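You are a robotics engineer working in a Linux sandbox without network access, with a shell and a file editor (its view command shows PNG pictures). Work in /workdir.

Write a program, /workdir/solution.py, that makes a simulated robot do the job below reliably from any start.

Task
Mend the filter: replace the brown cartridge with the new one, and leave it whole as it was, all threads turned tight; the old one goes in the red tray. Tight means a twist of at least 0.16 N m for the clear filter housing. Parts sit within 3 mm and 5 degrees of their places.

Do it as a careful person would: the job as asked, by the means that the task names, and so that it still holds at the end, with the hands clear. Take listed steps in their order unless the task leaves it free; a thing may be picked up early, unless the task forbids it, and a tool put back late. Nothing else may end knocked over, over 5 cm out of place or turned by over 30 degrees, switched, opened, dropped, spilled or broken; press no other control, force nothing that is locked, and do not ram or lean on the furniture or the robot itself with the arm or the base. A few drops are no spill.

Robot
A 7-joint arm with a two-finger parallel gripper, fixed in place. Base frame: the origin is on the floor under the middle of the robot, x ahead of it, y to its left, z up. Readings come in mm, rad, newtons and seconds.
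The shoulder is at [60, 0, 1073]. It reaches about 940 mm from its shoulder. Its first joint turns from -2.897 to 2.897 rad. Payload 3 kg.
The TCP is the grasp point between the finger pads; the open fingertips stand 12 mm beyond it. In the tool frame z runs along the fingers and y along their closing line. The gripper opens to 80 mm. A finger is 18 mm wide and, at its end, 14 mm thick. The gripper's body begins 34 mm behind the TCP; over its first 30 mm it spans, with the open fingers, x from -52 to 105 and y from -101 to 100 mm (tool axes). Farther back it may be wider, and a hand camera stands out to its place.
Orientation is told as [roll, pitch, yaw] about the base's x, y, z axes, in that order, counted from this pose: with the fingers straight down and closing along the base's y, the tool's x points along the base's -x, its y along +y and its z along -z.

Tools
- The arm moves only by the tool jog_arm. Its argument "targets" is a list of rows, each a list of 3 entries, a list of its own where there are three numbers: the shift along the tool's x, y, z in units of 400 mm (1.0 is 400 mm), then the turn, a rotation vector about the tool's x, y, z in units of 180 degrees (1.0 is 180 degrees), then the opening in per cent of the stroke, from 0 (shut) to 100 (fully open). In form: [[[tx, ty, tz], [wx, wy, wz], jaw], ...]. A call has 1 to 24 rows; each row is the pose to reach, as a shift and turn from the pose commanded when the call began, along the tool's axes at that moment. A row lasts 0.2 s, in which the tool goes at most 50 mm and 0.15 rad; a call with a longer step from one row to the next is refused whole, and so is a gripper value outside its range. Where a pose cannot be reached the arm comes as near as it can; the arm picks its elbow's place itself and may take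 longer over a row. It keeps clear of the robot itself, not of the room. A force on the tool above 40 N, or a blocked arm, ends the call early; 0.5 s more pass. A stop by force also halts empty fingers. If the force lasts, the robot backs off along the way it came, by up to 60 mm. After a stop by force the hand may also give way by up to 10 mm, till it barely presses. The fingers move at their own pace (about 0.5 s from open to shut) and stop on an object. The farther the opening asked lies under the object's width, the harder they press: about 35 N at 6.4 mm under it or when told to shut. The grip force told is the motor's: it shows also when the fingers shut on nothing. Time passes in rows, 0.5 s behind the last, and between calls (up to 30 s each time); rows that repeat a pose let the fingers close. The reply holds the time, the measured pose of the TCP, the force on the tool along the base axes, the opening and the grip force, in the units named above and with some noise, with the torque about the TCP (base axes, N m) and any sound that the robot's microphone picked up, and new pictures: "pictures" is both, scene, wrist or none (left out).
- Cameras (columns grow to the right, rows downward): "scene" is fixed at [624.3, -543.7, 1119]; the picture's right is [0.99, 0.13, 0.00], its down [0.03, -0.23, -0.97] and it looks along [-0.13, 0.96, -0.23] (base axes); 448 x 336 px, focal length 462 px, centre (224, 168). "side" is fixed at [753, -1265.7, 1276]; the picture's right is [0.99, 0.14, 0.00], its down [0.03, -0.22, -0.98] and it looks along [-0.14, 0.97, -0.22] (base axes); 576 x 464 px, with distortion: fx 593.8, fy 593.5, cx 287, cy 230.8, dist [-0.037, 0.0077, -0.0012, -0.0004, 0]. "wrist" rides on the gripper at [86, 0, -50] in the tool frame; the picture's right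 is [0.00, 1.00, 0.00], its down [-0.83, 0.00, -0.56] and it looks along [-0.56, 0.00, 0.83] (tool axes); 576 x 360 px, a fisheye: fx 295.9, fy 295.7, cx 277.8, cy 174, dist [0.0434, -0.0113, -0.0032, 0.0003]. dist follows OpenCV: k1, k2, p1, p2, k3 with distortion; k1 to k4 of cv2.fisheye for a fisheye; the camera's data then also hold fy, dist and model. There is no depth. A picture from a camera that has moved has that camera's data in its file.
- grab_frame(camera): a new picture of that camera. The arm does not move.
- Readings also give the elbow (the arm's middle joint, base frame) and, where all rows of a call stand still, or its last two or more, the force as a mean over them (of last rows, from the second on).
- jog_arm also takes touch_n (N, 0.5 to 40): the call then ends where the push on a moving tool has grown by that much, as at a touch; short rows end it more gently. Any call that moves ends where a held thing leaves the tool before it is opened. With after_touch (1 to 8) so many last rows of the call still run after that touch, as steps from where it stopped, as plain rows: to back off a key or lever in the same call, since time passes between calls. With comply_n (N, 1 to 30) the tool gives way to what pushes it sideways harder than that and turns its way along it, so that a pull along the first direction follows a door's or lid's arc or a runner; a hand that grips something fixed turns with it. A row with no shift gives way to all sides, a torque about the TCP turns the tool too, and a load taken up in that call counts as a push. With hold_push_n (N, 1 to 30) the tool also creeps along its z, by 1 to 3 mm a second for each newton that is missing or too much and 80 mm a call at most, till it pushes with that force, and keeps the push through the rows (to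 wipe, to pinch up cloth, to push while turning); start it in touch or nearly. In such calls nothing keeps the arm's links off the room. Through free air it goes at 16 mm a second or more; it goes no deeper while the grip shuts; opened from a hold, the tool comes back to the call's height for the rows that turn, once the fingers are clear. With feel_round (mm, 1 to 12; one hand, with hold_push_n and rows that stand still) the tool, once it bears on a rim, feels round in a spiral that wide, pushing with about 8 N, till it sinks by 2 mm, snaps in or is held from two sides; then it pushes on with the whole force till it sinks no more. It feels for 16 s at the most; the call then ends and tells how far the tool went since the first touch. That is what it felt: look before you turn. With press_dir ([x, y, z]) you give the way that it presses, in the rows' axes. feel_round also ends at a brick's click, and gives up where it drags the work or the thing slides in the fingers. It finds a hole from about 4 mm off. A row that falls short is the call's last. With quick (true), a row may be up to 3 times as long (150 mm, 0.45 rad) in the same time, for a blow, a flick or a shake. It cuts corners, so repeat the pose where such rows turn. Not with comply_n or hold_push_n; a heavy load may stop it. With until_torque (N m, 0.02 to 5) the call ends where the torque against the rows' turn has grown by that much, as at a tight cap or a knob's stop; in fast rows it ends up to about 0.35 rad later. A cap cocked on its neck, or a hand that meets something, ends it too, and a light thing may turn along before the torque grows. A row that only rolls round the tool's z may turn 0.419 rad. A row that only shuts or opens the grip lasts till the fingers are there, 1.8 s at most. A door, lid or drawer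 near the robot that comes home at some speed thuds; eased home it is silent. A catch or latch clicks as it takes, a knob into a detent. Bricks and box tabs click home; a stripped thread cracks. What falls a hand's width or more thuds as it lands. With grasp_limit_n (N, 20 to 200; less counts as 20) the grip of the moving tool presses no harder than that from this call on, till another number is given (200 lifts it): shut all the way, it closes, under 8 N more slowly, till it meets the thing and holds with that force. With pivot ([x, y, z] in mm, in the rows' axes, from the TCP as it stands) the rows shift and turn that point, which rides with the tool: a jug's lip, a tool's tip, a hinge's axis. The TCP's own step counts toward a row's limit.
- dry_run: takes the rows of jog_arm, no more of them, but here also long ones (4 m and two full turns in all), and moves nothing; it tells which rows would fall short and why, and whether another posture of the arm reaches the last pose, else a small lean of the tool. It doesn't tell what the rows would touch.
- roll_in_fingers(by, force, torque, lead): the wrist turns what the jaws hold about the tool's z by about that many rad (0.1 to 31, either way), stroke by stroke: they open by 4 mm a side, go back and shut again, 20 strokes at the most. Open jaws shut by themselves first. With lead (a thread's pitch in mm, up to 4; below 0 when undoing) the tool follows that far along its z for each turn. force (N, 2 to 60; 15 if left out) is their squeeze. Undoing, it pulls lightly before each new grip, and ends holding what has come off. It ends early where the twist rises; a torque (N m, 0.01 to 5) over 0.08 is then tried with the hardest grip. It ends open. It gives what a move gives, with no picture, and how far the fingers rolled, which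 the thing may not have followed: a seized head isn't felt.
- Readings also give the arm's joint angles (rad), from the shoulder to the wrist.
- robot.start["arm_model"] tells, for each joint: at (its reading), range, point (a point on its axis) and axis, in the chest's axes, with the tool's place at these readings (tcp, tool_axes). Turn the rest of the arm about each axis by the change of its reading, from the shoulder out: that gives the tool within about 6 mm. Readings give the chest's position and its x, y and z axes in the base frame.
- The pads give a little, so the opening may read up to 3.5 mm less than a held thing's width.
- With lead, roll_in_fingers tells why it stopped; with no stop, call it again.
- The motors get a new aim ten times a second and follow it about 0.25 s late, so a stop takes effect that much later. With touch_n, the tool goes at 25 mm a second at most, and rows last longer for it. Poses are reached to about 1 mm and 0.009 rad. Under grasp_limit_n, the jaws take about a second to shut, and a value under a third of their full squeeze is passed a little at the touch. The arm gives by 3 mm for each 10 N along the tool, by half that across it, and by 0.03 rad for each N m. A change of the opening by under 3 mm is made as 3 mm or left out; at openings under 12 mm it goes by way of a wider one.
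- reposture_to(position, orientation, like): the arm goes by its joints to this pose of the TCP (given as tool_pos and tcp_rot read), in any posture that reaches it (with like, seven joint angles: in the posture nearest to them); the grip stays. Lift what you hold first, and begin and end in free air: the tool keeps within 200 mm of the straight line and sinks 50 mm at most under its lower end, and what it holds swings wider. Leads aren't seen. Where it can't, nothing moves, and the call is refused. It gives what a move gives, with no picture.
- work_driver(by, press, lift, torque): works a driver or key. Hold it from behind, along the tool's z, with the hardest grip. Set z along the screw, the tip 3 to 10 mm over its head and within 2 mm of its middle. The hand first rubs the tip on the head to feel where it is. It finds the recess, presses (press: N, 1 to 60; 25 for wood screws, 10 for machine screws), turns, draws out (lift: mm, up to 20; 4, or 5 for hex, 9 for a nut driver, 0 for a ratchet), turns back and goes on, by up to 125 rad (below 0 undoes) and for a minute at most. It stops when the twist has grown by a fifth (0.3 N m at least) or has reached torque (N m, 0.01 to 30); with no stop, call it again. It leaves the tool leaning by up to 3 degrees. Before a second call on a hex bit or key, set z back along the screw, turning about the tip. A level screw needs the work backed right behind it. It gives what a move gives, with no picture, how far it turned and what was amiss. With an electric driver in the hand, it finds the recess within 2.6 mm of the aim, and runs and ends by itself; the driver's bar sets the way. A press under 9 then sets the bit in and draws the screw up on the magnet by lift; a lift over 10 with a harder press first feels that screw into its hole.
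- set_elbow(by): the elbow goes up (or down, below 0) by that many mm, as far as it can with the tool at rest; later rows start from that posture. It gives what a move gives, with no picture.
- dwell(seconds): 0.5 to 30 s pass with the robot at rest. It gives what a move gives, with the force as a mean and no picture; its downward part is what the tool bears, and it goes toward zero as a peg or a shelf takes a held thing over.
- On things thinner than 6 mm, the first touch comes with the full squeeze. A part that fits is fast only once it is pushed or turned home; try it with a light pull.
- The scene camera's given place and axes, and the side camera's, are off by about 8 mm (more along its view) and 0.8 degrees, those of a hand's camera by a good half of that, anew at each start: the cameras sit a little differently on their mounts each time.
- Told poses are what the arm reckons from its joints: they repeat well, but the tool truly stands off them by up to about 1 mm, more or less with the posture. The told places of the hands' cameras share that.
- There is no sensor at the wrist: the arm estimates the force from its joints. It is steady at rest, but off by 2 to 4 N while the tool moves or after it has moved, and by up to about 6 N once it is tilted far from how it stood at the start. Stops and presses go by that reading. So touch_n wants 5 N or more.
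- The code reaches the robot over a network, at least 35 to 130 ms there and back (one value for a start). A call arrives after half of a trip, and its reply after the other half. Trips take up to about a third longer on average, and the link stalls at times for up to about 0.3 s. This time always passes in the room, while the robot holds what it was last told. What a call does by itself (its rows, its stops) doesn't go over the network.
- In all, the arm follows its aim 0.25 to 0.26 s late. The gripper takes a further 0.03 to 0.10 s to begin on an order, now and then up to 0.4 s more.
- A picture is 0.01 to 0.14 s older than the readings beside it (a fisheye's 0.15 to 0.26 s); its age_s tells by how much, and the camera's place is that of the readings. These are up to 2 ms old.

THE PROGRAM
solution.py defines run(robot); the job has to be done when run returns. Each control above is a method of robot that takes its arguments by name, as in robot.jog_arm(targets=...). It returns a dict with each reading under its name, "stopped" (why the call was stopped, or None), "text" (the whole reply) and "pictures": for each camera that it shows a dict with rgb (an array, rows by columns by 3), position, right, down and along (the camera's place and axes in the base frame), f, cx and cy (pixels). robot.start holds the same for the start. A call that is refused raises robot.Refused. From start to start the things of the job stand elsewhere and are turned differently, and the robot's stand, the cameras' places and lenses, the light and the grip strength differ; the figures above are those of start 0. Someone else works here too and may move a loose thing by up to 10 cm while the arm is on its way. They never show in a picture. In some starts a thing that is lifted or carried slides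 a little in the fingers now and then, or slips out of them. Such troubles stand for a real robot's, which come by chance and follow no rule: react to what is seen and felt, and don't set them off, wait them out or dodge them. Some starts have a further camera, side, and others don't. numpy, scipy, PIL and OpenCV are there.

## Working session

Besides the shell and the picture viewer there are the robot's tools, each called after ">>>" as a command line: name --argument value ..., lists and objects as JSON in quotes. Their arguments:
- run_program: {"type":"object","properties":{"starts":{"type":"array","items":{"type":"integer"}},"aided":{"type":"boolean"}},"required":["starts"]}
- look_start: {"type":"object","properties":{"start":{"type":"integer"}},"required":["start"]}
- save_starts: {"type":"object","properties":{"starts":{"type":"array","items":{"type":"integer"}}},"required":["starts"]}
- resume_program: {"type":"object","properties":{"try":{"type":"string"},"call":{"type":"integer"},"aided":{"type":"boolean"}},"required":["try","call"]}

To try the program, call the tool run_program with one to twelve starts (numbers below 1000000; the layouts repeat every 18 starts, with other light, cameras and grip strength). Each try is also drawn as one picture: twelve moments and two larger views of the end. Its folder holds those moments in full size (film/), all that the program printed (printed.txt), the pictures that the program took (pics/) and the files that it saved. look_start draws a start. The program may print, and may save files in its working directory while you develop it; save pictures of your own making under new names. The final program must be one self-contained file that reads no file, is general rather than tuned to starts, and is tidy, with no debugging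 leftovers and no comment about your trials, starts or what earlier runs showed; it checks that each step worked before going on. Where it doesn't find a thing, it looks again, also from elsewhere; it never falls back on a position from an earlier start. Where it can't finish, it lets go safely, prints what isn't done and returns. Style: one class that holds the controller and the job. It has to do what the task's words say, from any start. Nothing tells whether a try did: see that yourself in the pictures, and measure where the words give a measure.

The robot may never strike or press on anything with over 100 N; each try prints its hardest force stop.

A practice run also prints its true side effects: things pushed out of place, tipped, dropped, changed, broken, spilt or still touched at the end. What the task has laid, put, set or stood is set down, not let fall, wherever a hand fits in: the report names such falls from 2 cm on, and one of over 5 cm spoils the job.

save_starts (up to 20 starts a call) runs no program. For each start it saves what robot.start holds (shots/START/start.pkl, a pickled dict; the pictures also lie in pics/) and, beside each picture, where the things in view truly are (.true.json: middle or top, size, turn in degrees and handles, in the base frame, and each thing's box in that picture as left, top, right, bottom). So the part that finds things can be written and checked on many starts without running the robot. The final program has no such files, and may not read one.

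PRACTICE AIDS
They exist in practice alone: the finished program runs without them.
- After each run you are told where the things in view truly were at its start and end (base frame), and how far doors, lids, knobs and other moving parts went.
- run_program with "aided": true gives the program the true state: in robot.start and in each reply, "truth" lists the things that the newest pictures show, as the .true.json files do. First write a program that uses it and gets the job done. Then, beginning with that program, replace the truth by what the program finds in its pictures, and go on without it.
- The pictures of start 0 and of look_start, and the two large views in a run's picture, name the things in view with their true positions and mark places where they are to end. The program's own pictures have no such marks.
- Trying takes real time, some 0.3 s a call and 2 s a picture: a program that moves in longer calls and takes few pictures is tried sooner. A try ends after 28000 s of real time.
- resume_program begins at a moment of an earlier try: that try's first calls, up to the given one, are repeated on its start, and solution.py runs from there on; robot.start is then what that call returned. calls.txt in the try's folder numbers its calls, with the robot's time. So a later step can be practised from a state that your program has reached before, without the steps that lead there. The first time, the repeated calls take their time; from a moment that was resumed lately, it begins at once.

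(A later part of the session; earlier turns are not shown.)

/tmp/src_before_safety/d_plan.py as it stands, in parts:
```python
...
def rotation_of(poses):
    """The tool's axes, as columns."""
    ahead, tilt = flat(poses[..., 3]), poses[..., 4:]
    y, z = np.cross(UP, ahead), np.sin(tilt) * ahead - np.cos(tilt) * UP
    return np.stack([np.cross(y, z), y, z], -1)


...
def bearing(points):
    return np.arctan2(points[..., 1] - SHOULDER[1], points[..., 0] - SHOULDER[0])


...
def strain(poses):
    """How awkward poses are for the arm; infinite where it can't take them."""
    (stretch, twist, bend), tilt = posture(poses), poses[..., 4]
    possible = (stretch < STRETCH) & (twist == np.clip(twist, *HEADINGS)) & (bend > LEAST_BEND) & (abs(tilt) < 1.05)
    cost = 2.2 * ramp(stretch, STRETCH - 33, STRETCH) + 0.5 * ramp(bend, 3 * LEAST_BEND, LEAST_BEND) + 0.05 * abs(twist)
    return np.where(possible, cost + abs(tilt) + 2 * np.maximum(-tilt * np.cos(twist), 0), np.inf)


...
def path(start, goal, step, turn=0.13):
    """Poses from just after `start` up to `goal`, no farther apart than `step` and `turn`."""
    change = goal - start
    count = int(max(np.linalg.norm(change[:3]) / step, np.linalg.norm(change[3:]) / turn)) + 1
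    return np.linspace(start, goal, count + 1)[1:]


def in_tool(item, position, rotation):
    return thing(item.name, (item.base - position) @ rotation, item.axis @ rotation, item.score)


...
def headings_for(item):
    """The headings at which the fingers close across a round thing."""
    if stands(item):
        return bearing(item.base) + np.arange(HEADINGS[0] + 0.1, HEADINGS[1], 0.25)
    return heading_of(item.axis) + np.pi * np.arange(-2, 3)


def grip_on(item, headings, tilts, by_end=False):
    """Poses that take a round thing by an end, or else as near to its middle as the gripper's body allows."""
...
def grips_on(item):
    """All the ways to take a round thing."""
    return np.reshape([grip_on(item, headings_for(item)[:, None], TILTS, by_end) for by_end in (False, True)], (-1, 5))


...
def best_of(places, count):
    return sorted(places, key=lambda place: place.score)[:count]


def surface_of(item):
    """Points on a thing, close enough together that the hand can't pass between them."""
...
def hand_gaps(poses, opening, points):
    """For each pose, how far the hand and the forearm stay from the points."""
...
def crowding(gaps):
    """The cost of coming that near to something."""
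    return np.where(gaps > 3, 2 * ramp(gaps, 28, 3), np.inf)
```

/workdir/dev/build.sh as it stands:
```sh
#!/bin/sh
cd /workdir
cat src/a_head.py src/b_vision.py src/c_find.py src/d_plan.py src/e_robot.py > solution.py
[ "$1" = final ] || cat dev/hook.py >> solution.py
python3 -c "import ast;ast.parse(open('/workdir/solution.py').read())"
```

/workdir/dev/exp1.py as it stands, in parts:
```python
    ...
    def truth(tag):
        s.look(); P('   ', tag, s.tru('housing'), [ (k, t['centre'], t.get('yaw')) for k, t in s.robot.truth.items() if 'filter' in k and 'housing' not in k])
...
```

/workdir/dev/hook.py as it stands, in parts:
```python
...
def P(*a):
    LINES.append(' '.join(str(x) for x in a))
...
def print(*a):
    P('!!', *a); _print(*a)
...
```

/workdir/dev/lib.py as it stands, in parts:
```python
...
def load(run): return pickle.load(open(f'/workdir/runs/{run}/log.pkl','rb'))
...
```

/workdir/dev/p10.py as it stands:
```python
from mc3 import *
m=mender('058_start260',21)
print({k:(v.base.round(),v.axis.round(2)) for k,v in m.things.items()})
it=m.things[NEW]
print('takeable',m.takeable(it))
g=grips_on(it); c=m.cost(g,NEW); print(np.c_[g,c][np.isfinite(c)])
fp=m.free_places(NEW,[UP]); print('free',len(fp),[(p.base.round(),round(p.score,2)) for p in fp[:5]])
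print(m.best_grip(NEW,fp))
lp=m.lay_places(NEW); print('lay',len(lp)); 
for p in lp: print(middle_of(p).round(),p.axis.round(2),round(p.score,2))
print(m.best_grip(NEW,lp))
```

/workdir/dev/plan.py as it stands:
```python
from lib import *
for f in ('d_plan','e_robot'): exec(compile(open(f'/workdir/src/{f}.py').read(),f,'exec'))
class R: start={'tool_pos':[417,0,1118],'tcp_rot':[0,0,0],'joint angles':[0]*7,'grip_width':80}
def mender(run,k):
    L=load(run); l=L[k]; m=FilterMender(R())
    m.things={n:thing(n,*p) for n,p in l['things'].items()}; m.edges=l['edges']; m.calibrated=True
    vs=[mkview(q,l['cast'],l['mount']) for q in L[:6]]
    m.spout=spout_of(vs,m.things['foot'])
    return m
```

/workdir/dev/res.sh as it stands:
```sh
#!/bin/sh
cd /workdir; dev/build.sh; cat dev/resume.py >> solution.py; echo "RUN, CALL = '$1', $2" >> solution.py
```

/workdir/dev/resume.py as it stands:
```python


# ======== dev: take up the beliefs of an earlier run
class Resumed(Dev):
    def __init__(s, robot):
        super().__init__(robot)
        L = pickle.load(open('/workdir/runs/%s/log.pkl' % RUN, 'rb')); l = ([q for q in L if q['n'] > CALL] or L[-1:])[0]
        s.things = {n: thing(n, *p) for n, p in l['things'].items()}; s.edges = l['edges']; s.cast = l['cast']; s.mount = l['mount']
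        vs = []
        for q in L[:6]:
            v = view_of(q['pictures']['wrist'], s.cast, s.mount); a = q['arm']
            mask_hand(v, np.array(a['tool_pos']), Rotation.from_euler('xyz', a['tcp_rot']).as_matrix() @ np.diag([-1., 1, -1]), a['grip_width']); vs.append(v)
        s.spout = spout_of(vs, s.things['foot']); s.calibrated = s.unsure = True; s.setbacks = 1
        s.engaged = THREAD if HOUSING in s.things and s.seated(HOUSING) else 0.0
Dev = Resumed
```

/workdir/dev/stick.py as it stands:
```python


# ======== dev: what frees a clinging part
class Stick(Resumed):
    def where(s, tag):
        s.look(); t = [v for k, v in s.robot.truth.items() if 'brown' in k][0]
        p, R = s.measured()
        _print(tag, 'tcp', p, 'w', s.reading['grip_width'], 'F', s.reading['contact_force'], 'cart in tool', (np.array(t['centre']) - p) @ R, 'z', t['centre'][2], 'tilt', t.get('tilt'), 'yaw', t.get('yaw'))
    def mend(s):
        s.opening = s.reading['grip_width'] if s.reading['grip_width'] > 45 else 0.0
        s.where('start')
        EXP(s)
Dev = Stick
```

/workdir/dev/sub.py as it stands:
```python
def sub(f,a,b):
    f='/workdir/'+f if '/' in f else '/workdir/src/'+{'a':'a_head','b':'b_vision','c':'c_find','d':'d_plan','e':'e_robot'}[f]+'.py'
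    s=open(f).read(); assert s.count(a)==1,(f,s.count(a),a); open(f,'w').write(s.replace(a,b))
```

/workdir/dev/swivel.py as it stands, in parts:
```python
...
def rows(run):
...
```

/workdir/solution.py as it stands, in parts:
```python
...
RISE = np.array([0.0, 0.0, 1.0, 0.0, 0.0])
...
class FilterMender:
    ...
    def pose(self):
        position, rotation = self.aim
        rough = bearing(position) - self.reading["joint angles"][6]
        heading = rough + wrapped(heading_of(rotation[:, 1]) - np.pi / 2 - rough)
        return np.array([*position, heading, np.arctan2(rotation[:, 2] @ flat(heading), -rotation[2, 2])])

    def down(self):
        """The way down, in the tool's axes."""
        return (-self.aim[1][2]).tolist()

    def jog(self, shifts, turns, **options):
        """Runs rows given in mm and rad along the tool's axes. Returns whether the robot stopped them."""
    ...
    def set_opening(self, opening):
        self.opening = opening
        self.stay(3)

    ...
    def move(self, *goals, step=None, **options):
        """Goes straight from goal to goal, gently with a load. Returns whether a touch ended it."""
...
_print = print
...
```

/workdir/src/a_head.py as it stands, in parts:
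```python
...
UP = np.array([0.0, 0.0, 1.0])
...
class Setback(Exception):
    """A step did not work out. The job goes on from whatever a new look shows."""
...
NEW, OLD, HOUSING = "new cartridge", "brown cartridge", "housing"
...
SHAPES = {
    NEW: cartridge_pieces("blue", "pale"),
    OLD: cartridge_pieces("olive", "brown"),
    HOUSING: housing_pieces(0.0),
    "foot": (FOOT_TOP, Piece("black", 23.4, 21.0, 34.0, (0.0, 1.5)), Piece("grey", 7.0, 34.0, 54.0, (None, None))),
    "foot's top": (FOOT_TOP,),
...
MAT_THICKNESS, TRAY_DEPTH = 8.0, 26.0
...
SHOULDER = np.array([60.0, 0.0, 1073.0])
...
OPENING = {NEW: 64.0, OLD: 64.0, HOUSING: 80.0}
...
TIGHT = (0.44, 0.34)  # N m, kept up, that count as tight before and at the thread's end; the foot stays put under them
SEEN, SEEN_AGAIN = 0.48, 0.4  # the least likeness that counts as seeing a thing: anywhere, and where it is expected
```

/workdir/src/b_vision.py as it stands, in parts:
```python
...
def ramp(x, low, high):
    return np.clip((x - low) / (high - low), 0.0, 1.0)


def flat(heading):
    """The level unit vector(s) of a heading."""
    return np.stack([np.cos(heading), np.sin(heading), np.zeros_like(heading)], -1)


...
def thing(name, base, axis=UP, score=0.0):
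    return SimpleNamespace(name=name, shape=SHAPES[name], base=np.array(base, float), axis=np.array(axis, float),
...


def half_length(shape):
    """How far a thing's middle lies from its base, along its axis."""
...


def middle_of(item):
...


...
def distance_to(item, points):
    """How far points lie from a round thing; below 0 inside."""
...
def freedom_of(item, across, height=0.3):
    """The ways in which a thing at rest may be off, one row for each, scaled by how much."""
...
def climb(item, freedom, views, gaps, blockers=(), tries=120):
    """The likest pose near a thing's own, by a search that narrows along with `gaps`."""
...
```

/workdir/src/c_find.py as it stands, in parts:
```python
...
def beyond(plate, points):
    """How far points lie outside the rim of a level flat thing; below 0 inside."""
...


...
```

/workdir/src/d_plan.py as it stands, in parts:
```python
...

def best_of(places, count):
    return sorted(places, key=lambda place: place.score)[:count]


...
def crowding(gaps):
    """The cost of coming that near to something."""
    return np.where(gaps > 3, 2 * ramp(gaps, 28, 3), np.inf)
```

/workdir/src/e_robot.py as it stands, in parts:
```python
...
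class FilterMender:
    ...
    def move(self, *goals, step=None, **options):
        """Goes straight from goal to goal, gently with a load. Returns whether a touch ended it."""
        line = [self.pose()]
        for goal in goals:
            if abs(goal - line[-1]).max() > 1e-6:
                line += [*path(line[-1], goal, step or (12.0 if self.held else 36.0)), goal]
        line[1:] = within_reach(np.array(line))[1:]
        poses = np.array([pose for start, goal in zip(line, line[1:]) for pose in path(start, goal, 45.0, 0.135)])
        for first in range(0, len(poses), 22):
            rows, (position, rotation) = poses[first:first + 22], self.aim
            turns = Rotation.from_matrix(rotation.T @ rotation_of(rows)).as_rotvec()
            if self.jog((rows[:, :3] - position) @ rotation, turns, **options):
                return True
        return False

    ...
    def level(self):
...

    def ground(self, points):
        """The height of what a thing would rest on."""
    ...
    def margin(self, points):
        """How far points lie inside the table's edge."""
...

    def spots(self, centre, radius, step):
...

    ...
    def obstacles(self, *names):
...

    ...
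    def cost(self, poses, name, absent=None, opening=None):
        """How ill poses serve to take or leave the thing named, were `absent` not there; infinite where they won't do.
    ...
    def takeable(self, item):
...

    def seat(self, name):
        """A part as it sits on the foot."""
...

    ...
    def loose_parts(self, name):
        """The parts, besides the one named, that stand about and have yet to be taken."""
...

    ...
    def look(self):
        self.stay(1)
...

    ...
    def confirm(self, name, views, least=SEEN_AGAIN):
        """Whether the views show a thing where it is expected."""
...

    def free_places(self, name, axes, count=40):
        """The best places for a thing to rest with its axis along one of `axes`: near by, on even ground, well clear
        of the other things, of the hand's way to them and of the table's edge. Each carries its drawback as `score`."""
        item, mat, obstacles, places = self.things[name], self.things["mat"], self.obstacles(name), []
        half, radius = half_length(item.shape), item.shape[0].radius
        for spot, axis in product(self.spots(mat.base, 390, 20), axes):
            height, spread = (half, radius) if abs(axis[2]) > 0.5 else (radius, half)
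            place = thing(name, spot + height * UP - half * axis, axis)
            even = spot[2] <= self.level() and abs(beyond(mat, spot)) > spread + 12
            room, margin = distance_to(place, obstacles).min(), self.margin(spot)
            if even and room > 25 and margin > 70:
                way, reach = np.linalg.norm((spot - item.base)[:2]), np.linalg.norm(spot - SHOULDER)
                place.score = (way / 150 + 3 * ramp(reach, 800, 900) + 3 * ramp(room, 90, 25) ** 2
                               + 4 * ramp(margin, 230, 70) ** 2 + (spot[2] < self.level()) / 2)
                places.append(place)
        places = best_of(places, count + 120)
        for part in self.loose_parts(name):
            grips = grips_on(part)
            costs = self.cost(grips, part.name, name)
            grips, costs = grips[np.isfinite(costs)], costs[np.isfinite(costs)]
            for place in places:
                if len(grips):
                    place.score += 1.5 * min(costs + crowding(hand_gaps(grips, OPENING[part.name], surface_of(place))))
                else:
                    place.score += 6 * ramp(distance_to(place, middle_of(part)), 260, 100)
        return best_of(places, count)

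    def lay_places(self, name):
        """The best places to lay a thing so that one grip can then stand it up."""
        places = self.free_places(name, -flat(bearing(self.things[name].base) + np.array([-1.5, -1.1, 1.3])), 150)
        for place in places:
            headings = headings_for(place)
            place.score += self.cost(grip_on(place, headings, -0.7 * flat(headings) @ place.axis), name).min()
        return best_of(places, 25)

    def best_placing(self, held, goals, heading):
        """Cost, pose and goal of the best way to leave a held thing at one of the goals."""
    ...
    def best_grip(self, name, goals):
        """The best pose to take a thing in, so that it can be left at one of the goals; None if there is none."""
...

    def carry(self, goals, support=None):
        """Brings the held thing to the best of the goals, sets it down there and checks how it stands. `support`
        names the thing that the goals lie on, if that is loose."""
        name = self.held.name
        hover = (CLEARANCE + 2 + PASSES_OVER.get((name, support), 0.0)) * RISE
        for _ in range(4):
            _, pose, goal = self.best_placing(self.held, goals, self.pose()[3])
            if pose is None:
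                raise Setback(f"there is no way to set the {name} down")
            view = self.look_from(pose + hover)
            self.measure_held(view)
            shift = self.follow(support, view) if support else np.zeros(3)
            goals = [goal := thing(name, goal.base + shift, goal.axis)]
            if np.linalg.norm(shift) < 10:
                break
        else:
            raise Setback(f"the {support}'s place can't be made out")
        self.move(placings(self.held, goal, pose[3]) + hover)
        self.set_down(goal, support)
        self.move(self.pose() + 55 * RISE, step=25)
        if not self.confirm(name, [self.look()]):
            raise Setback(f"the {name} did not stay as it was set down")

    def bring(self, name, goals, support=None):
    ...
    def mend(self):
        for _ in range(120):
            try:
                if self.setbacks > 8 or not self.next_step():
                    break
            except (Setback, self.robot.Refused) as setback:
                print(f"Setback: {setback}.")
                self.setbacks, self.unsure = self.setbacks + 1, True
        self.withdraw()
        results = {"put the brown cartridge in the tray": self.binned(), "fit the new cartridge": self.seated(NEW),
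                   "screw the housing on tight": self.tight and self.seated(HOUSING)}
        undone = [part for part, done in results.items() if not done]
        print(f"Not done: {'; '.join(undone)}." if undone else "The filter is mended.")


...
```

>>> resume_program --try "058_start250" --call 110 --aided true

```text
start 250: the program ran to its end; ended at 284 s after 31 calls; force stops 0; side effects: cartridge old is still touched; picture: runs/062_start250/film.png
truly, at the start (base frame, mm): new cartridge middle [366.0, 436.0, 789.0], turned -103.0 degrees; clear filter housing middle [506.0, 400.0, 830.0], turned -45.0 degrees; brown cartridge middle [506.0, 400.0, 823.0], turned -45.0 degrees; red tray top [651.0, 262.0, 742.0], turned -45.0 degrees; red tray middle [651.0, 262.0, 753.0], turned -45.0 degrees; filter foot middle [518.0, 394.0, 771.0], turned -45.0 degrees; blue filter mat middle [509.0, 403.0, 734.0], turned -45.0 degrees
truly, at the end (base frame, mm): new cartridge middle [366.0, 436.0, 789.0], turned -103.0 degrees; clear filter housing middle [414.0, 544.0, 767.0], turned 35.0 degrees; brown cartridge middle [640.0, 270.0, 835.0], turned -49.0 degrees; red tray top [651.0, 262.0, 742.0], turned -45.0 degrees; red tray middle [651.0, 262.0, 753.0], turned -45.0 degrees; filter foot middle [518.0, 394.0, 771.0], turned -45.0 degrees; blue filter mat middle [509.0, 403.0, 734.0], turned -45.0 degrees; tap filter leaflet middle [647.0, 698.0, 863.0], turned -57.0 degrees
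start tcp [649.5 260.7 883.8] w 63.9 F [0.5, 2.2, -1.0] cart in tool [ 0.81 12.63 35.78] z 848.0 tilt 0 yaw -49.0
rock 0.1 4 tcp [650.1 260.5 829.2] w 63.8 F [-1.3, -1.1, 6.4] cart in tool [ 1.01 11.58 35.24] z 794.0 tilt 1 yaw -49.0
up tcp [649.1 260.5 879.4] w 63.9 F [-0.4, 0.6, -2.9] cart in tool [ 1.79 12.37 36.38] z 843.0 tilt 0 yaw -49.0
rock 0.2 4 tcp [649.4 260.8 829.4] w 63.8 F [0.0, -1.7, 5.0] cart in tool [ 1.33 11.54 35.44] z 794.0 tilt 2 yaw -48.0
up tcp [648.9 260.7 879.7] w 63.9 F [0.6, 0.1, -1.5] cart in tool [ 1.1  12.88 35.68] z 844.0 tilt 0 yaw -49.0
rock 0.2 7 tcp [649.4 260.7 829.3] w 63.8 F [-3.5, -3.3, 13.6] cart in tool [ 1.9  10.76 35.36] z 794.0 tilt 2 yaw -48.0
up tcp [648.5 260.5 876.7] w 63.9 F [0.1, 1.7, -1.4] cart in tool [ 1.3  12.11 35.65] z 841.0 tilt 0 yaw -49.0
rock 0.3 7 tcp [650.  260.6 828.9] w 63.9 F [-6.0, -2.5, 19.8] cart in tool [ 0.97 11.12 35.04] z 794.0 tilt 2 yaw -49.0
Traceback (most recent call last):
  File "solution.py", line 1651, in run
    m.mend()
    ~~~~~~^^
  File "solution.py", line 1684, in mend
    EXP(s)
    ~~~^^^
  File "solution.py", line 1692, in EXP
    s.move(top, step=25); s.where('up')
    ~~~~~~^^^^^^^^^^^^^^
  File "solution.py", line 817, in move
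    if self.jog((rows[:, :3] - position) @ rotation, turns, **options):
       ~~~~~~~~^^^^^^^^^^^^^^^^^^^^^^^^^^^^^^^^^^^^^^^^^^^^^^^^^^^^^^^
  File "solution.py", line 791, in jog
    raise Setback("the arm fell short of a pose")
<run_path>.Setback: the arm fell short of a pose

END t=284 calls=31 pics=8 cpu=1
```

```bash
cd /workdir && dev/res.sh 058_start250 110; cat dev/stick.py >> solution.py; cat >> solution.py <<'EOF'
def EXP(s):
    top = s.pose()
    for n in (15, 15, 20, 20, 25, 25):
        s.move(top - 70 * RISE, step=2.5, touch_n=6)
        rocking = np.outer(np.sin(np.linspace(0, 2 * np.pi, 21)), (0, 0.2, 0))
        s.jog(0 * rocking, rocking, hold_push_n=n, press_dir=s.down()); s.where('rock %s' % n)
        s.move(s.pose() + 8 * RISE, step=1.0, hold_push_n=1) if False else None
        try: s.move(top, step=25)
        except Setback as e: _print(e)
        s.where('up')
        t = [v for k, v in s.robot.truth.items() if 'brown' in k][0]
        if t['centre'][2] < 805: return
EOF
```

```text
(no output)
```

>>> resume_program --try "058_start250" --call 110 --aided true

```text
start 250: the program ran to its end; ended at 245 s after 10 calls; force stops 0; side effects: none; picture: runs/063_start250/film.png
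truly, at the start (base frame, mm): new cartridge middle [366.0, 436.0, 789.0], turned -103.0 degrees; clear filter housing middle [506.0, 400.0, 830.0], turned -45.0 degrees; brown cartridge middle [506.0, 400.0, 823.0], turned -45.0 degrees; red tray top [651.0, 262.0, 742.0], turned -45.0 degrees; red tray middle [651.0, 262.0, 753.0], turned -45.0 degrees; filter foot middle [518.0, 394.0, 771.0], turned -45.0 degrees; blue filter mat middle [509.0, 403.0, 734.0], turned -45.0 degrees
truly, at the end (base frame, mm): new cartridge middle [365.0, 436.0, 789.0], turned -103.0 degrees; clear filter housing middle [414.0, 544.0, 767.0], turned 35.0 degrees; brown cartridge middle [660.0, 275.0, 793.0], turned -49.0 degrees; red tray top [651.0, 262.0, 742.0], turned -45.0 degrees; red tray middle [651.0, 262.0, 753.0], turned -45.0 degrees; filter foot middle [517.0, 394.0, 771.0], turned -45.0 degrees; blue filter mat middle [509.0, 403.0, 734.0], turned -45.0 degrees; tap filter leaflet middle [647.0, 698.0, 863.0], turned -57.0 degrees
start tcp [649.5 260.7 883.8] w 63.9 F [0.5, 2.2, -1.0] cart in tool [ 0.81 12.63 35.78] z 848.0 tilt 0 yaw -49.0
rock 15 tcp [649.5 261.4 817.4] w 63.9 F [0.7, -0.5, -0.9] cart in tool [-16.75   4.05  24.36] z 793.0 tilt 0 yaw -49.0
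up tcp [649.  260.5 884.1] w 63.9 F [0.0, 0.3, -1.1] cart in tool [-17.6    4.9   91.09] z 793.0 tilt 0 yaw -49.0
END t=245 calls=10 pics=3 cpu=1
```

```bash
cd /workdir && cp -r src src_v2 && cd dev && python3 - <<'EOF'
from sub import sub
# gentle descents
sub('e', '''        """Goes straight from goal to goal, gently with a load. Returns whether a touch ended it."""
        line = [self.pose()]
        for goal in goals:
            if abs(goal - line[-1]).max() > 1e-6:
                line += [*path(line[-1], goal, step or (12.0 if self.held else 36.0)), goal]
''', '''        """Goes straight from goal to goal, gently with a load or downwards. Returns whether a touch ended it."""
        line = [self.pose()]
        for goal in goals:
            if abs(goal - line[-1]).max() > 1e-6:
                gently = self.held or goal[2] < line[-1][2] - 1
                line += [*path(line[-1], goal, step or (12.0 if gently else 36.0)), goal]
''')

# places
sub('e', '''    def free_places(self, name, axes, count=40):
        """The best places for a thing to rest with its axis along one of `axes`: near by, on even ground, well clear
        of the other things, of the hand's way to them and of the table's edge. Each carries its drawback as `score`."""
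''', '''    def resting_places(self, name, axes):
        """Where a thing can rest with its axis along one of `axes`, each place with its drawback as `score`. The best
        come first: near by, on even ground, and well clear of the other things and of the table's edge."""
''')
sub('e', '''        places = best_of(places, count + 120)
        for part in self.loose_parts(name):
            grips = grips_on(part)
            costs = self.cost(grips, part.name, name)
            grips, costs = grips[np.isfinite(costs)], costs[np.isfinite(costs)]
            for place in places:
                if len(grips):
                    place.score += 1.5 * min(costs + crowding(hand_gaps(grips, OPENING[part.name], surface_of(place))))
                else:
                    place.score += 6 * ramp(distance_to(place, middle_of(part)), 260, 100)
        return best_of(places, count)

    def lay_places(self, name):
        """The best places to lay a thing so that one grip can then stand it up."""
        places = self.free_places(name, -flat(bearing(self.things[name].base) + np.array([-1.5, -1.1, 1.3])), 150)
        for place in places:
            headings = headings_for(place)
            place.score += self.cost(grip_on(place, headings, -0.7 * flat(headings) @ place.axis), name).min()
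        return best_of(places, 25)
''', '''        return best_of(places)

    def free_places(self, name, axes, count=40, drawback=lambda place: 0.0):
        """The best resting places, counting also a further `drawback` and how they bar the way to the loose parts."""
        ways, places = [], []
        for part in self.loose_parts(name):
            grips = grips_on(part)
            costs = self.cost(grips, part.name, name)
            ways.append((part, grips[np.isfinite(costs)], costs[np.isfinite(costs)]))
        for place in self.resting_places(name, axes):
            place.score += drawback(place)
            if np.isfinite(place.score):
                place.score += sum(hindrance(place, *way) for way in ways)
                places.append(place)
            if len(places) == count + 120:
                break
        return best_of(places)[:count]

    def lay_places(self, name):
        """The best places to lay a thing so that one grip can then stand it up."""
        def next_grip_cost(place):
            headings = headings_for(place)
            return self.cost(grip_on(place, headings, -0.7 * flat(headings) @ place.axis), name).min()

        axes = -flat(bearing(self.things[name].base) + np.array([-1.5, -1.1, 1.3]))
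        return self.free_places(name, axes, 25, next_grip_cost)
''')
sub('d', '''def best_of(places, count):
    return sorted(places, key=lambda place: place.score)[:count]
''', '''def best_of(places):
    return sorted(places, key=lambda place: place.score)
''')
sub('d', '''    return np.where(gaps > 3, 2 * ramp(gaps, 28, 3), np.inf)
''', '''    return np.where(gaps > 3, 2 * ramp(gaps, 28, 3), np.inf)


def hindrance(item, part, grips, costs):
    """The cost of taking a part with a thing beside it, given the grips that would do without it, and their costs."""
    if not len(grips):
        return 6 * ramp(distance_to(item, middle_of(part)), 260, 100)
    return 1.5 * min(costs + crowding(hand_gaps(grips, OPENING[part.name], surface_of(item))))
''')

# clinging
sub('e', '''        self.move(self.pose() + 55 * RISE, step=25)
        if not self.confirm(name, [self.look()]):
            raise Setback(f"the {name} did not stay as it was set down")
''', '''        self.back_off(name)
''')
sub('e', '''    def carry(self, goals, support=None):
''', '''    def clings(self, item, rise, view):
        """Whether the view shows that a thing has followed one of the open fingers up from where it was let go."""
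        aside = (self.opening / 2 - item.shape[0].radius) * self.aim[1][:, 1]
        guesses = [thing(item.name, item.base + rise * UP + side * aside, item.axis) for side in (-1, 1)]
        return any(climb(guess, freedom_of(guess, 1.5, 1.5), [view], (5, 4, 3, 2.5)).score > 0.62 for guess in guesses)

    def back_off(self, name):
        """Takes the hand up from a thing that it has let go, and checks that it stays. If it clings to a finger, the
        hand presses it down again and rocks."""
        low, rocking = self.pose(), np.outer(np.sin(np.linspace(0, 2 * np.pi, 21)), (0, 0.2, 0))
        for _ in range(5):
            self.move(low + 55 * RISE, step=25)
            view = self.look()
            clings = self.clings(self.things[name], self.pose()[2] - low[2], view)
            if not (clings and self.move(low - 6 * RISE, step=2.5, touch_n=6)):
                if not self.confirm(name, [view]):
                    raise Setback(f"the {name} did not stay as it was set down")
                return
            self.jog(0 * rocking, rocking, hold_push_n=15, press_dir=self.down())
        self.setbacks = PATIENCE  # going on with it hanging from the hand would do harm
        del self.things[name]
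        raise Setback(f"the {name} clings to a finger")

    def carry(self, goals, support=None):
''')
sub('e', 'if self.setbacks > 8 or not', 'if self.setbacks > PATIENCE or not')
sub('a', '''SEEN, SEEN_AGAIN =''', '''PATIENCE = 8  # how many setbacks in a row are put up with
SEEN, SEEN_AGAIN =''')
EOF
time python3 p10.py | tail -30; awk 'length>120{print FILENAME": "FNR}' ../src/*.py
```

```text
{'mat': (array([615., 510., 739.]), array([-0.71,  0.71,  0.  ])), 'brown cartridge': (array([758., 370., 743.]), array([0., 0., 1.])), 'housing': (array([323., 680., 731.]), array([0., 0., 1.])), 'leaflet': (array([753., 748., 863.]), array([ 0.63, -0.77,  0.  ])), 'tray': (array([755., 368., 769.]), array([0.71, 0.71, 0.  ])), 'foot': (array([610., 504., 739.]), array([0., 0., 1.])), 'new cartridge': (array([523., 632., 758.]), array([-0.49, -0.87,  0.02]))}
takeable True
[[497.79 586.78 762.21   1.05   0.     0.91]
 [497.79 586.78 762.21   1.05   0.15   1.11]
 [497.79 586.78 762.21   1.05  -0.15   1.46]
 [489.44 572.1  762.64   1.05   0.3    1.36]
 [497.79 586.78 762.21   4.2    0.     1.07]
 [497.79 586.78 762.21   4.2    0.15   1.61]
 [497.79 586.78 762.21   4.2   -0.15   1.27]
 [489.44 572.1  762.64   4.2   -0.3    1.52]
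 [482.22 559.41 763.     1.05   0.     0.9 ]
 [482.22 559.41 763.     1.05   0.15   0.96]
 [482.22 559.41 763.     1.05   0.3    1.3 ]
 [482.22 559.41 763.     4.2    0.     1.06]
 [482.22 559.41 763.     4.2   -0.15   1.12]
 [482.22 559.41 763.     4.2   -0.3    1.46]]
free 40 [(array([465., 600., 739.]), np.float64(0.81)), (array([485., 600., 739.]), np.float64(0.88)), (array([465., 620., 739.]), np.float64(0.95)), (array([445., 620., 739.]), np.float64(0.98)), (array([485., 620., 739.]), np.float64(1.01))]
None
lay 1
[825. 180. 751.] [-0.85  0.53 -0.  ] 12.82
[482.22 559.41 763.     1.05   0.  ]
real	0m3.490s
user	0m3.311s
sys	0m0.291s
```

```bash
cd /workdir/dev && cat > p11.py <<'EOF'
from mc3 import *
m=mender('058_start260',21); F=m.things['foot'].base; u=m.things['mat'].axis; u=u*np.sign(u@(m.things['tray'].base-F)); v=np.cross(UP,u)
it=m.things[NEW]; b=bearing(it.base); print('bearing',b, 'housing uv',(m.things[HOUSING].base-F)@u,(m.things[HOUSING].base-F)@v)
ways=[]
for part in m.loose_parts(NEW):
    g=grips_on(part); c=m.cost(g,part.name,NEW); ways.append((part,g[np.isfinite(c)],c[np.isfinite(c)]))
for d in (-1.9,-1.5,-1.1,-0.7,0,0.7,1.3,1.7):
    ax=-flat(np.array(b+d)); P=m.resting_places(NEW,[ax]); rows={}
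    for p in P:
        h=headings_for(p); g=grip_on(p,h,-0.7*flat(h)@p.axis); s=np.maximum(strain(g),strain(g+80*RISE)); c=m.cost(g,NEW).min()
        q=middle_of(p)-F; key=(int(round(q@v/28.3)),int(round(q@u/28.3)))
        ch='s' if not np.isfinite(s).any() else 'c' if not np.isfinite(c) else str(min(9,int(c+p.score+sum(hindrance(p,*w) for w in ways))))
        rows[key]=ch
    print('dir',d)
    for vv in range(4,-8,-1):
        line=''.join(rows.get((vv,uu),' ') for uu in range(-16,16))
        if line.strip(): print('%4d'%(vv*28.3),line)
EOF
python3 p11.py
```

```text
bearing 0.9379262627916773 housing uv -327.71291882723295 -78.07385630789965
dir -1.9
 113  sss                        ss  
  84  sss                        ss  
  56  sss                        ss  
  28  sss     sss                ss  
   0  sss    ssss                ss  
 -28                             ss  
 -56                             cc  
 -84                             cc  
-113                             cc  
-141  s                          99  
dir -1.5
 113  sss                        ss  
  84  sss                        ss  
  56  sss                        ss  
  28  sss     ssc                ss  
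   0  sss    sccc                cc  
 -28  s                          cc  
 -56                             cc  
 -84                             c9  
-113                             ss  
-141                             ss  
dir -1.1
 113  sss                        ss  
  84  sss                        ss  
  56  sss                        cs  
  28  sss     ccc                cc  
   0  sss    cccc                ss  
 -28  ss                         ss  
 -56                             ss  
 -84                             ss  
-113                             ss  
-141                             ss  
dir -0.7
 113  sss                        ss  
  84  sss                        ss  
  56  sss                        cc  
  28  scc     csss               ss  
   0  cc     ssss                ss  
 -28  99                         ss  
 -56  9                          ss  
 -84                             ss  
-113                             ss  
-141                             ss  
dir 0
 113  sss                        ss  
  84  scc                        ss  
  56  css                        ss  
  28  sss     ssss               cc  
   0  s      sssss               cc  
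 -28  s                          sc  
 -56  s                          sc  
 -84  s                          ss  
-113  ss                         ss  
-141  s                          ss  
dir 0.7
 113  sss                        ss  
  84  scc                        ss  
  56  ccc                        ss  
  28  css     sss                ss  
   0  s      ssss                ss  
 -28                             ss  
 -56                             9s  
 -84                             99  
-113  ss                         99  
-141  ss                         99  
dir 1.3
 113  sss                        ss  
  84  sss                        ss  
  56  sss                        ss  
  28  scc     ccc                ss  
   0  ccc    cccc                ss  
 -28                             ss  
 -56                             ss  
 -84                             ss  
-113                             ss  
-141                             ss  
dir 1.7
 113  sss                        ss  
  84  sss                        ss  
  56  sss                        ss  
  28  sss     sss                ss  
   0  sss    s5ss                ss  
 -28  s                          ss  
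 -56                             ss  
 -84                             ss  
-113                             ss  
-141                             ss  
```

```bash
cd /workdir/dev && cat > mc4.py <<'EOF'
# lying parts with the other parts where they really are (planning only)
import sys
SRC=sys.argv[1] if len(sys.argv)>1 and sys.argv[1].startswith('src') else 'src'
import pickle,glob,os,time,collections
import numpy as np, cv2
for f in ('a_head','b_vision','c_find','d_plan','e_robot'): exec(compile(open(f'/workdir/{SRC}/{f}.py').read(),f,'exec'))
np.set_printoptions(precision=2,suppress=True,linewidth=200)
class R: start={'tool_pos':[417,0,1118],'tcp_rot':[0,0,0],'joint angles':[0]*7,'grip_width':80}
from multiprocessing import Pool
LAY=pickle.load(open('layouts.pkl','rb'))
def sim(m,name):
    out=[]
    for n in range(4):
        it=m.things[name]
        if it.axis[2]>0.97: return out
        goals=m.free_places(name,[UP]); grip=m.best_grip(name,goals)
        if grip is None:
            goals=m.lay_places(name); grip=m.best_grip(name,goals)
        if grip is None: return out+[None]
        held=in_tool(it,grip[:3],rotation_of(grip)); c,pose,goal=m.best_placing(held,goals,grip[3])
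        out.append((grip,pose,c,goal)); m.things[name]=thing(name,goal.base,goal.axis)
    return out+[None]
def scene(k,case,rng):
    l=LAY[k]; m=FilterMender(R()); m.things={n:thing(n,*p) for n,p in l['things'].items()}; m.edges=l['edges']; m.spout=l['spout']
    F=m.things['foot'].base; m.things[HOUSING]=m.seat(HOUSING); m.things[OLD]=m.seat(OLD)
    if NEW not in m.things or m.things[NEW].axis[2]<0.97:
        p=F-170*l['u']; p[2]=m.ground(p); m.things[NEW]=thing(NEW,p)
    binned=thing(OLD,m.things['tray'].base-TRAY_DEPTH*UP)
    if case=='new':
        g=m.free_places(HOUSING,[UP])[0]; m.things[HOUSING]=thing(HOUSING,g.base); m.things[OLD]=binned; name=NEW
    elif case=='off':
        m.things[OLD]=binned; name=HOUSING       # NEW then goes on the foot first
        m.things[NEW]=m.seat(NEW)
    r=SHAPES[name][0].radius; h=half_length(SHAPES[name])
    for _ in range(500):
        ax=flat(rng.uniform(-3.2,3.2)); p=F+l['u']*rng.uniform(-260,-40)+l['v']*rng.uniform(-130,70); p[2]=m.ground(p)+r
        it=thing(name,p-h*ax,ax)
        if distance_to(it,m.obstacles(name)).min()>5 and m.margin(p)>20: break
    m.things[name]=it
    return m,name
def one(k):
    rng=np.random.default_rng(k); line=[]; res=[]
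    for j in range(8):
        case=('new','off')[j%4==3]
        m,name=scene(k,case,rng); it=m.things[name]; p=middle_of(it); t=time.process_time()
        tk=m.takeable(it); o=sim(m,name)
        s='-' if not tk else 'X%d'%(len(o)-1) if o[-1] is None else str(len(o)); res.append((case,s))
        line.append('%s:%-2s %4.1f %2.0fs'%(name[0],s,max([q[2] for q in o if q] or [0]),time.process_time()-t))
    return '%2d '%k+' | '.join(line),res
if __name__=='__main__':
    with Pool(2) as P: r=P.map(one,list(LAY))
    for x in r: print(x[0])
    print(sorted(collections.Counter(sum([x[1] for x in r],[])).items()))
EOF
time python3 mc4.py src_v2; time python3 mc4.py src
```

```text
 0 n:2   7.3  8s | n:-   0.0  5s | n:-   0.0  6s | h:2   3.7  1s | n:2   6.8  8s | n:2   8.3  9s | n:2   7.2  8s | h:1   2.4  0s
 1 n:X0  0.0  5s | n:X0  0.0  4s | n:X0  0.0  5s | h:2   4.0  2s | n:2   4.4  6s | n:X0  0.0  4s | n:2   4.7  7s | h:2   3.9  1s
 2 n:-   0.0  5s | n:2   6.5  8s | n:2   6.8  8s | h:2   2.9  1s | n:-   0.0  5s | n:-   0.0  5s | n:-   0.0  5s | h:2   3.1  1s
 3 n:2   6.7  7s | n:2   6.9  6s | n:2   7.0  6s | h:1   1.7  1s | n:2   6.6  7s | n:1   4.7  2s | n:2   7.5  7s | h:2   2.4  1s
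 4 n:1   1.8  2s | n:2   3.0  8s | n:2   2.8  7s | h:2   3.7  2s | n:2   3.5  7s | n:2   3.4  8s | n:2   3.0  7s | h:2   2.2  1s
 5 n:2   5.5  8s | n:2   5.8  9s | n:2   7.3  8s | h:1   1.9  0s | n:2   6.4  9s | n:2   7.0  7s | n:2   7.5  7s | h:1   2.8  1s
 6 n:1   2.5  2s | n:2   4.2  7s | n:2   3.5  7s | h:2   2.6  1s | n:2   8.0  7s | n:2   4.6  7s | n:2   7.5  7s | h:1   1.5  0s
 7 n:2   5.8  9s | n:-   0.0  5s | n:2   6.3  7s | h:2   2.4  2s | n:1   3.0  2s | n:2   5.9 10s | n:2   6.3  7s | h:2   3.4  1s
 8 n:2   4.7  6s | n:1   3.2  2s | n:2   4.8  7s | h:2   4.2  1s | n:X0  0.0  5s | n:X0  0.0  5s | n:X0  0.0  5s | h:2   4.8  1s
 9 n:1   2.0  2s | n:2   4.3  5s | n:2   4.3  6s | h:1   2.4  0s | n:2   3.2  5s | n:2   3.3  6s | n:2   4.2  6s | h:1   2.2  0s
10 n:2   6.2  7s | n:-   0.0  4s | n:-   0.0  5s | h:1   1.5  1s | n:2   6.0  7s | n:2   6.1  6s | n:2   6.2  6s | h:2   2.6  1s
11 n:-   0.0  5s | n:-   0.0  5s | n:-   0.0  5s | h:2   2.9  1s | n:2   8.9  7s | n:2   9.0  7s | n:2   8.2  7s | h:2   2.7  1s
12 n:2   8.8  5s | n:2   7.8  6s | n:-   0.0  4s | h:2   4.6  1s | n:2   7.9  6s | n:-   0.0  4s | n:2   8.4  6s | h:2   4.0  1s
13 n:2   4.9  7s | n:-   0.0  4s | n:X0  0.0  4s | h:2   3.9  1s | n:2   4.5  7s | n:X0  0.0  4s | n:2  11.0  6s | h:2   3.5  1s
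14 n:2   8.3  9s | n:2   8.3 10s | n:2   7.8  8s | h:1   2.4  0s | n:2   3.8  9s | n:2   4.1  9s | n:2   8.1 11s | h:1   2.0  0s
15 n:2   8.8  9s | n:2   7.0  9s | n:2   7.6  9s | h:1   2.0  1s | n:2   8.0  9s | n:2   6.7  8s | n:2   6.1  8s | h:2   3.2  2s
16 n:2   6.2  8s | n:2   6.1  9s | n:2   7.4  9s | h:1   1.5  0s | n:-   0.0  6s | n:2   6.8  8s | n:2   6.3  9s | h:2   2.6  2s
17 n:X0  0.0  5s | n:2   4.4  7s | n:X0  0.0  5s | h:1   2.5  1s | n:1   3.3  2s | n:X0  0.0  5s | n:X0  0.0  5s | h:2   4.0  1s
[(('new', '-'), 16), (('new', '1'), 7), (('new', '2'), 72), (('new', 'X0'), 13), (('off', '1'), 13), (('off', '2'), 23)]
Still running in the background as job /tmp/bash_jobs.1000/4c91d9170f48 (pid 15506).
real	8m5.176s
user	15m42.775s
sys	0m2.476s
```

```bash
tail -19 /tmp/bash_jobs.1000/4c91d9170f48/stdout; cd /workdir/dev && python3 - <<'EOF'
from sub import sub
sub('e', '''        half, radius = half_length(item.shape), item.shape[0].radius
        for spot, axis in product(self.spots(mat.base, 390, 20), axes):
            height, spread = (half, radius) if abs(axis[2]) > 0.5 else (radius, half)
            place = thing(name, spot + height * UP - half * axis, axis)
            even = spot[2] <= self.level() and abs(beyond(mat, spot)) > spread + 12
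            room, margin = distance_to(place, obstacles).min(), self.margin(spot)
            if even and room > 25 and margin > 70:
                way, reach = np.linalg.norm((spot - item.base)[:2]), np.linalg.norm(spot - SHOULDER)
                place.score = (way / 150 + 3 * ramp(reach, 800, 900) + 3 * ramp(room, 90, 25) ** 2
                               + 4 * ramp(margin, 230, 70) ** 2 + (spot[2] < self.level()) / 2)
                places.append(place)
''', '''        half, radius = half_length(item.shape), item.shape[0].radius
        for axis in axes:
            base = (half if abs(axis[2]) > 0.5 else radius) * UP - half * axis
            surface = surface_of(thing(name, base, axis))
            for spot in self.spots(mat.base, 390, 20):
                place, outside = thing(name, spot + base, axis), beyond(mat, spot + surface)
                even = spot[2] <= self.level() and (outside.max() < -12 or outside.min() > 12)
                room, margin = distance_to(place, obstacles).min(), self.margin(spot)
                if even and room > 25 and margin > 70:
                    way, reach = np.linalg.norm((spot - item.base)[:2]), np.linalg.norm(spot - SHOULDER)
                    place.score = (way / 150 + 3 * ramp(reach, 800, 900) + 3 * ramp(room, 90, 25) ** 2
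                                   + 4 * ramp(margin, 230, 70) ** 2 + (spot[2] < self.level()) / 2)
                    places.append(place)
''')
EOF
python3 p11.py
```

```text
 0 n:2   7.3  7s | n:-   0.0  4s | n:-   0.0  4s | h:2   3.7  2s | n:2   6.8  8s | n:2   8.3  8s | n:2   7.2  8s | h:1   2.4  1s
 1 n:2  14.7  6s | n:2  13.4  5s | n:2  13.8  6s | h:2   4.0  2s | n:2   4.4  6s | n:2  13.8  5s | n:2   4.7  6s | h:2   3.9  2s
 2 n:-   0.0  4s | n:2   6.5  7s | n:2   6.8  7s | h:2   2.9  2s | n:-   0.0  4s | n:-   0.0  4s | n:-   0.0  4s | h:2   3.1  2s
 3 n:2   6.7  5s | n:2   6.9  5s | n:2   7.0  5s | h:1   1.7  1s | n:2   6.6  6s | n:1   4.7  2s | n:2   7.5  6s | h:2   2.4  2s
 4 n:1   1.8  2s | n:2   3.0  8s | n:2   2.8  8s | h:2   3.7  2s | n:2   3.5  8s | n:2   3.4  9s | n:2   3.0  8s | h:2   2.2  2s
 5 n:2   5.5  8s | n:2   5.8  8s | n:2   7.3  7s | h:1   1.9  1s | n:2   6.4  8s | n:2   7.0  7s | n:2   7.5  7s | h:1   2.8  1s
 6 n:1   2.5  3s | n:2   4.2  7s | n:2   3.5  6s | h:2   2.6  2s | n:2   8.0  8s | n:2   4.6  7s | n:2   7.5  7s | h:1   1.5  0s
 7 n:2   5.8  9s | n:-   0.0  4s | n:2   6.3  8s | h:2   2.4  2s | n:1   3.0  2s | n:2   5.9 10s | n:2   6.3  8s | h:2   3.4  2s
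 8 n:2   4.7  5s | n:1   3.2  2s | n:2   4.8  5s | h:2   4.2  2s | n:2  15.3  6s | n:X0  0.0  3s | n:X0  0.0  3s | h:2   4.8  2s
 9 n:1   2.0  2s | n:2   4.3  6s | n:2   4.3  7s | h:1   2.4  0s | n:2   3.2  6s | n:2   3.3  6s | n:2   4.2  6s | h:1   2.2  1s
10 n:2   6.2  6s | n:-   0.0  3s | n:-   0.0  3s | h:1   1.5  1s | n:2   6.0  7s | n:2   6.1  6s | n:2   6.2  6s | h:2   2.6  2s
11 n:-   0.0  4s | n:-   0.0  4s | n:-   0.0  4s | h:2   2.9  2s | n:2   8.9  6s | n:2   9.0  6s | n:2   8.2  6s | h:2   2.7  2s
12 n:2   8.8  4s | n:2   7.8  5s | n:-   0.0  2s | h:2   4.6  1s | n:2   7.9  5s | n:-   0.0  2s | n:2   8.4  5s | h:2   4.0  2s
13 n:2   4.9  5s | n:-   0.0  3s | n:2  12.8  5s | h:2   3.9  2s | n:2   4.5  5s | n:2  12.4  5s | n:2  11.0  6s | h:2   3.5  2s
14 n:2   8.3  9s | n:2   8.3 10s | n:2   7.8  8s | h:1   2.4  0s | n:2   3.8  8s | n:2   4.1  9s | n:2   8.1  9s | h:1   2.0  0s
15 n:2   8.8  7s | n:2   7.0  8s | n:2   7.6  8s | h:1   2.0  1s | n:2   8.0  7s | n:2   6.7  8s | n:2   6.1  8s | h:2   3.2  2s
16 n:2   6.2  8s | n:2   6.1  8s | n:2   7.4  8s | h:1   1.5  0s | n:-   0.0  5s | n:2   6.8  8s | n:2   6.3  8s | h:2   2.6  2s
17 n:X0  0.0  3s | n:2   4.4  5s | n:X0  0.0  3s | h:1   2.5  1s | n:1   3.3  2s | n:X0  0.0  3s | n:2  17.8  6s | h:2   4.0  2s
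[(('new', '-'), 16), (('new', '1'), 7), (('new', '2'), 80), (('new', 'X0'), 5), (('off', '1'), 13), (('off', '2'), 23)]
bearing 0.9379262627916773 housing uv -327.71291882723295 -78.07385630789965
dir -1.9
 113  sss                      ssss  
  84  sss                        ss  
  56  sss     sss                ss  
  28  sss    ssss                ss  
   0  sss    ssss                ss  
 -28         ssss                ss  
 -56                             cc  
 -84                             cc  
-113         cccccccccccccccccccccc  
-141  s      ccccc889ccc989cccccc99  
dir -1.5
 113  sssss                      ss  
  84  sss                        ss  
  56  sss     sss                ss  
  28  sss    sssc                ss  
   0  sss    sccc                cc  
 -28  s      cccc                cc  
 -56                             cc  
 -84                             c9  
-113                          sssss  
-141        cccc88888889999ssssssss  
dir -1.1
 113  sssss                      ss  
  84  sss                        ss  
  56  sss                        cs  
  28  sss     ccc                cc  
   0  sss    cccc                ss  
 -28  ss                         ss  
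 -56                             ss  
 -84                             ss  
-113                           ssss  
-141                          sssss  
dir -0.7
 113  sssss                      ss  
  84  ssss                       cs  
  56  sssc                       sc  
  28  scc     csss               ss  
   0  cc     ssss                ss  
 -28  99                         ss  
 -56  9                          ss  
 -84                            sss  
-113                           ssss  
-141                           ssss  
dir 0
 113  ssss                      sss  
  84  sccc                      sss  
  56  csss                      css  
  28  ssss   sssss              ccc  
   0  s      sssss              ccc  
 -28  s                         ssc  
 -56  s                         ssc  
 -84  s                         sss  
-113  ss                        sss  
-141  s                         sss  
dir 0.7
 113  sss                      ssss  
  84  scc                       sss  
  56  ccc                        ss  
  28  css     sss                ss  
   0  s      ssss                ss  
 -28                             ss  
 -56                             9s  
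 -84                             99  
-113  ss                         99  
-141  ss                        999  
dir 1.3
 113  sss                      ssss  
  84  sss                        ss  
  56  sss     ccc                ss  
  28  scc    cccc                ss  
   0  ccc    cccc                ss  
 -28         cccc                ss  
 -56                             ss  
 -84                             ss  
-113         ccccccccccccccccc99sss  
-141         ccc7888889ccccc9999sss  
dir 1.7
 113  sssss                      ss  
  84  sss                        ss  
  56  sss                        ss  
  28  sss    ssss                ss  
   0  sss    s5ss                ss  
 -28  s      54c                 ss  
 -56                             ss  
 -84                             ss  
-113                           ssss  
-141        987779ccc99ccccccssssss  
```

```bash
cd /workdir/dev && python3 - <<'EOF'
from sub import sub
sub('e', 'np.array([-1.5, -1.1, 1.3])', 'np.array([-1.5, -1.1, 1.3, 1.7])')
EOF
cd /workdir && dev/res.sh 058_start250 108; cat >> solution.py <<'EOF'
class Cling(Resumed):
    def mend(s):
        s.unsure = False; s.setbacks = 0
        s.set_opening(64.0)
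        try: s.back_off(OLD)
        except Setback as e: print('Setback', e); s.unsure = True
        super().mend()
Dev = Cling
EOF
cd dev; nohup python3 mc4.py src > mc4.txt 2>&1 &
```

```text
(no output)
```

>>> resume_program --try "058_start250" --call 108 --aided true

```text
start 250: the program ran to its end; ended at 485 s after 155 calls; force stops 0; side effects: none; picture: runs/064_start250/film.png
truly, at the start (base frame, mm): new cartridge middle [366.0, 436.0, 789.0], turned -103.0 degrees; clear filter housing middle [506.0, 400.0, 830.0], turned -45.0 degrees; brown cartridge middle [506.0, 400.0, 823.0], turned -45.0 degrees; red tray top [651.0, 262.0, 742.0], turned -45.0 degrees; red tray middle [651.0, 262.0, 753.0], turned -45.0 degrees; filter foot middle [518.0, 394.0, 771.0], turned -45.0 degrees; blue filter mat middle [509.0, 403.0, 734.0], turned -45.0 degrees
truly, at the end (base frame, mm): new cartridge middle [506.0, 399.0, 823.0], turned -102.0 degrees; clear filter housing middle [505.0, 400.0, 830.0], turned -55.0 degrees; brown cartridge middle [660.0, 275.0, 793.0], turned -49.0 degrees; red tray top [651.0, 262.0, 742.0], turned -45.0 degrees; filter foot middle [517.0, 394.0, 771.0], turned -46.0 degrees; blue filter mat middle [509.0, 403.0, 734.0], turned -45.0 degrees
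The filter is mended.
END t=485 calls=155 pics=18 cpu=6
```

```bash
cd /workdir && grep -n "pic 20$\|pic 21$" runs/058_start260/trace.txt; grep -v "^  #" runs/064_start250/trace.txt | head -8 | cut -c1-200; head -12 runs/064_start250/trace.txt | cut -c1-200
```

```text
179:  #131 pic 20
198:  #144 pic 21
   note True p1 brown cartridge [660.69 275.64 793.57] [0. 0. 1.] 0.85 true [660.0, 275.0, 793.0] tilt 0 yaw -49.0
> fit_part new cartridge cpu 1
> approach new cartridge cpu 1
   note True p2 new cartridge [367.05 438.06 788.67] [0. 0. 1.] 0.80 true [365.0, 436.0, 789.0] tilt 0 yaw -103.0
   note True p3 new cartridge [367.07 437.64 788.43] [0. 0. 1.] 0.84 true [365.0, 436.0, 789.0] tilt 0 yaw -103.0
> carry foot cpu 2
   held p4 new cartridge [ 0.43  0.05 83.47] [-0.  0. -1.] -> [ 0.43  0.05 83.47] [-0.  0. -1.] [506.42 401.07 868.23] true [505.0, 399.0, 870.0] tilt 0 yaw -101.0
   note True p4 foot [506.26 400.94 764.77] [0. 0. 1.] 0.95 true [517.0, 394.0, 771.0] tilt 0 yaw -45.0
  #1 t228.2 n3  [650.1, 260.8, 829.6] [0.0, 0.002, 0.665] F [-1.2, 0.0, -0.7] Tz 0.07 w 63.9 q [ 0.68  0.64 -0.28  1.83  0.26  0.7  -0.41] elb [ 271.  142. 1278.]  
  #2 t229.6 n4  [649.9, 260.9, 884.3] [-0.002, 0.004, 0.665] F [0.9, 3.3, -1.8] Tz -0.08 w 63.9 q [ 0.7   0.54 -0.3   1.84  0.21  0.8  -0.38] elb [ 253.  129. 1303.]  
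  #3 t230.4 n1  [649.9, 260.9, 884.1] [-0.002, 0.004, 0.665] F [0.9, 3.3, -1.8] Tz -0.08 w 63.9 q [ 0.7   0.54 -0.3   1.84  0.21  0.8  -0.38] elb [ 253.  129. 1303.]  
  #4 pic 0
  #5 t235.6 n22 {'touch_n': 6} [650.1, 261.0, 830.3] [-0.002, 0.004, 0.665] F [-0.4, 0.7, -0.3] Tz 0.28 w 63.9 q [ 0.67  0.64 -0.27  1.83  0.24  0.7  -0.4 ] elb [ 272.  139. 1279.]  
  #6 t236.7 n4 {'touch_n': 6} [650.5, 261.2, 829.7] [0.0, 0.004, 0.665] F [0.8, 0.7, -0.2] Tz 0.26 w 63.9 q [ 0.67  0.64 -0.27  1.83  0.24  0.7  -0.4 ] elb [ 272.  139. 1278.] stopped in row 2: the fo
  #7 t241.6 n21 {'hold_push_n': 15, 'press_dir': [-0.003999989333341866, -0.0, 0.9999920000106665]} [649.6, 261.1, 817.7] [0.004, -0.003, 0.665] F [0.7, 0.3, -0.4] Tz 0.08 w 63.9 q [ 0.65  0.66 -0.24 
  #8 t243.0 n4  [650.5, 260.9, 885.1] [0.0, 0.007, 0.665] F [0.9, 1.1, -1.7] Tz 0.2 w 63.9 q [ 0.67  0.54 -0.27  1.83  0.19  0.8  -0.37] elb [ 255.  125. 1303.]  
  #9 t243.8 n1  [650.5, 260.9, 884.9] [0.0, 0.007, 0.665] F [0.9, 1.1, -1.7] Tz 0.21 w 63.9 q [ 0.67  0.54 -0.27  1.83  0.19  0.8  -0.37] elb [ 255.  125. 1303.]  
  #10 pic 1
   note True p1 brown cartridge [660.69 275.64 793.57] [0. 0. 1.] 0.85 true [660.0, 275.0, 793.0] tilt 0 yaw -49.0
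> fit_part new cartridge cpu 1
```

```bash
cd /workdir && dev/res.sh 058_start260 131
```

```text
(no output)
```

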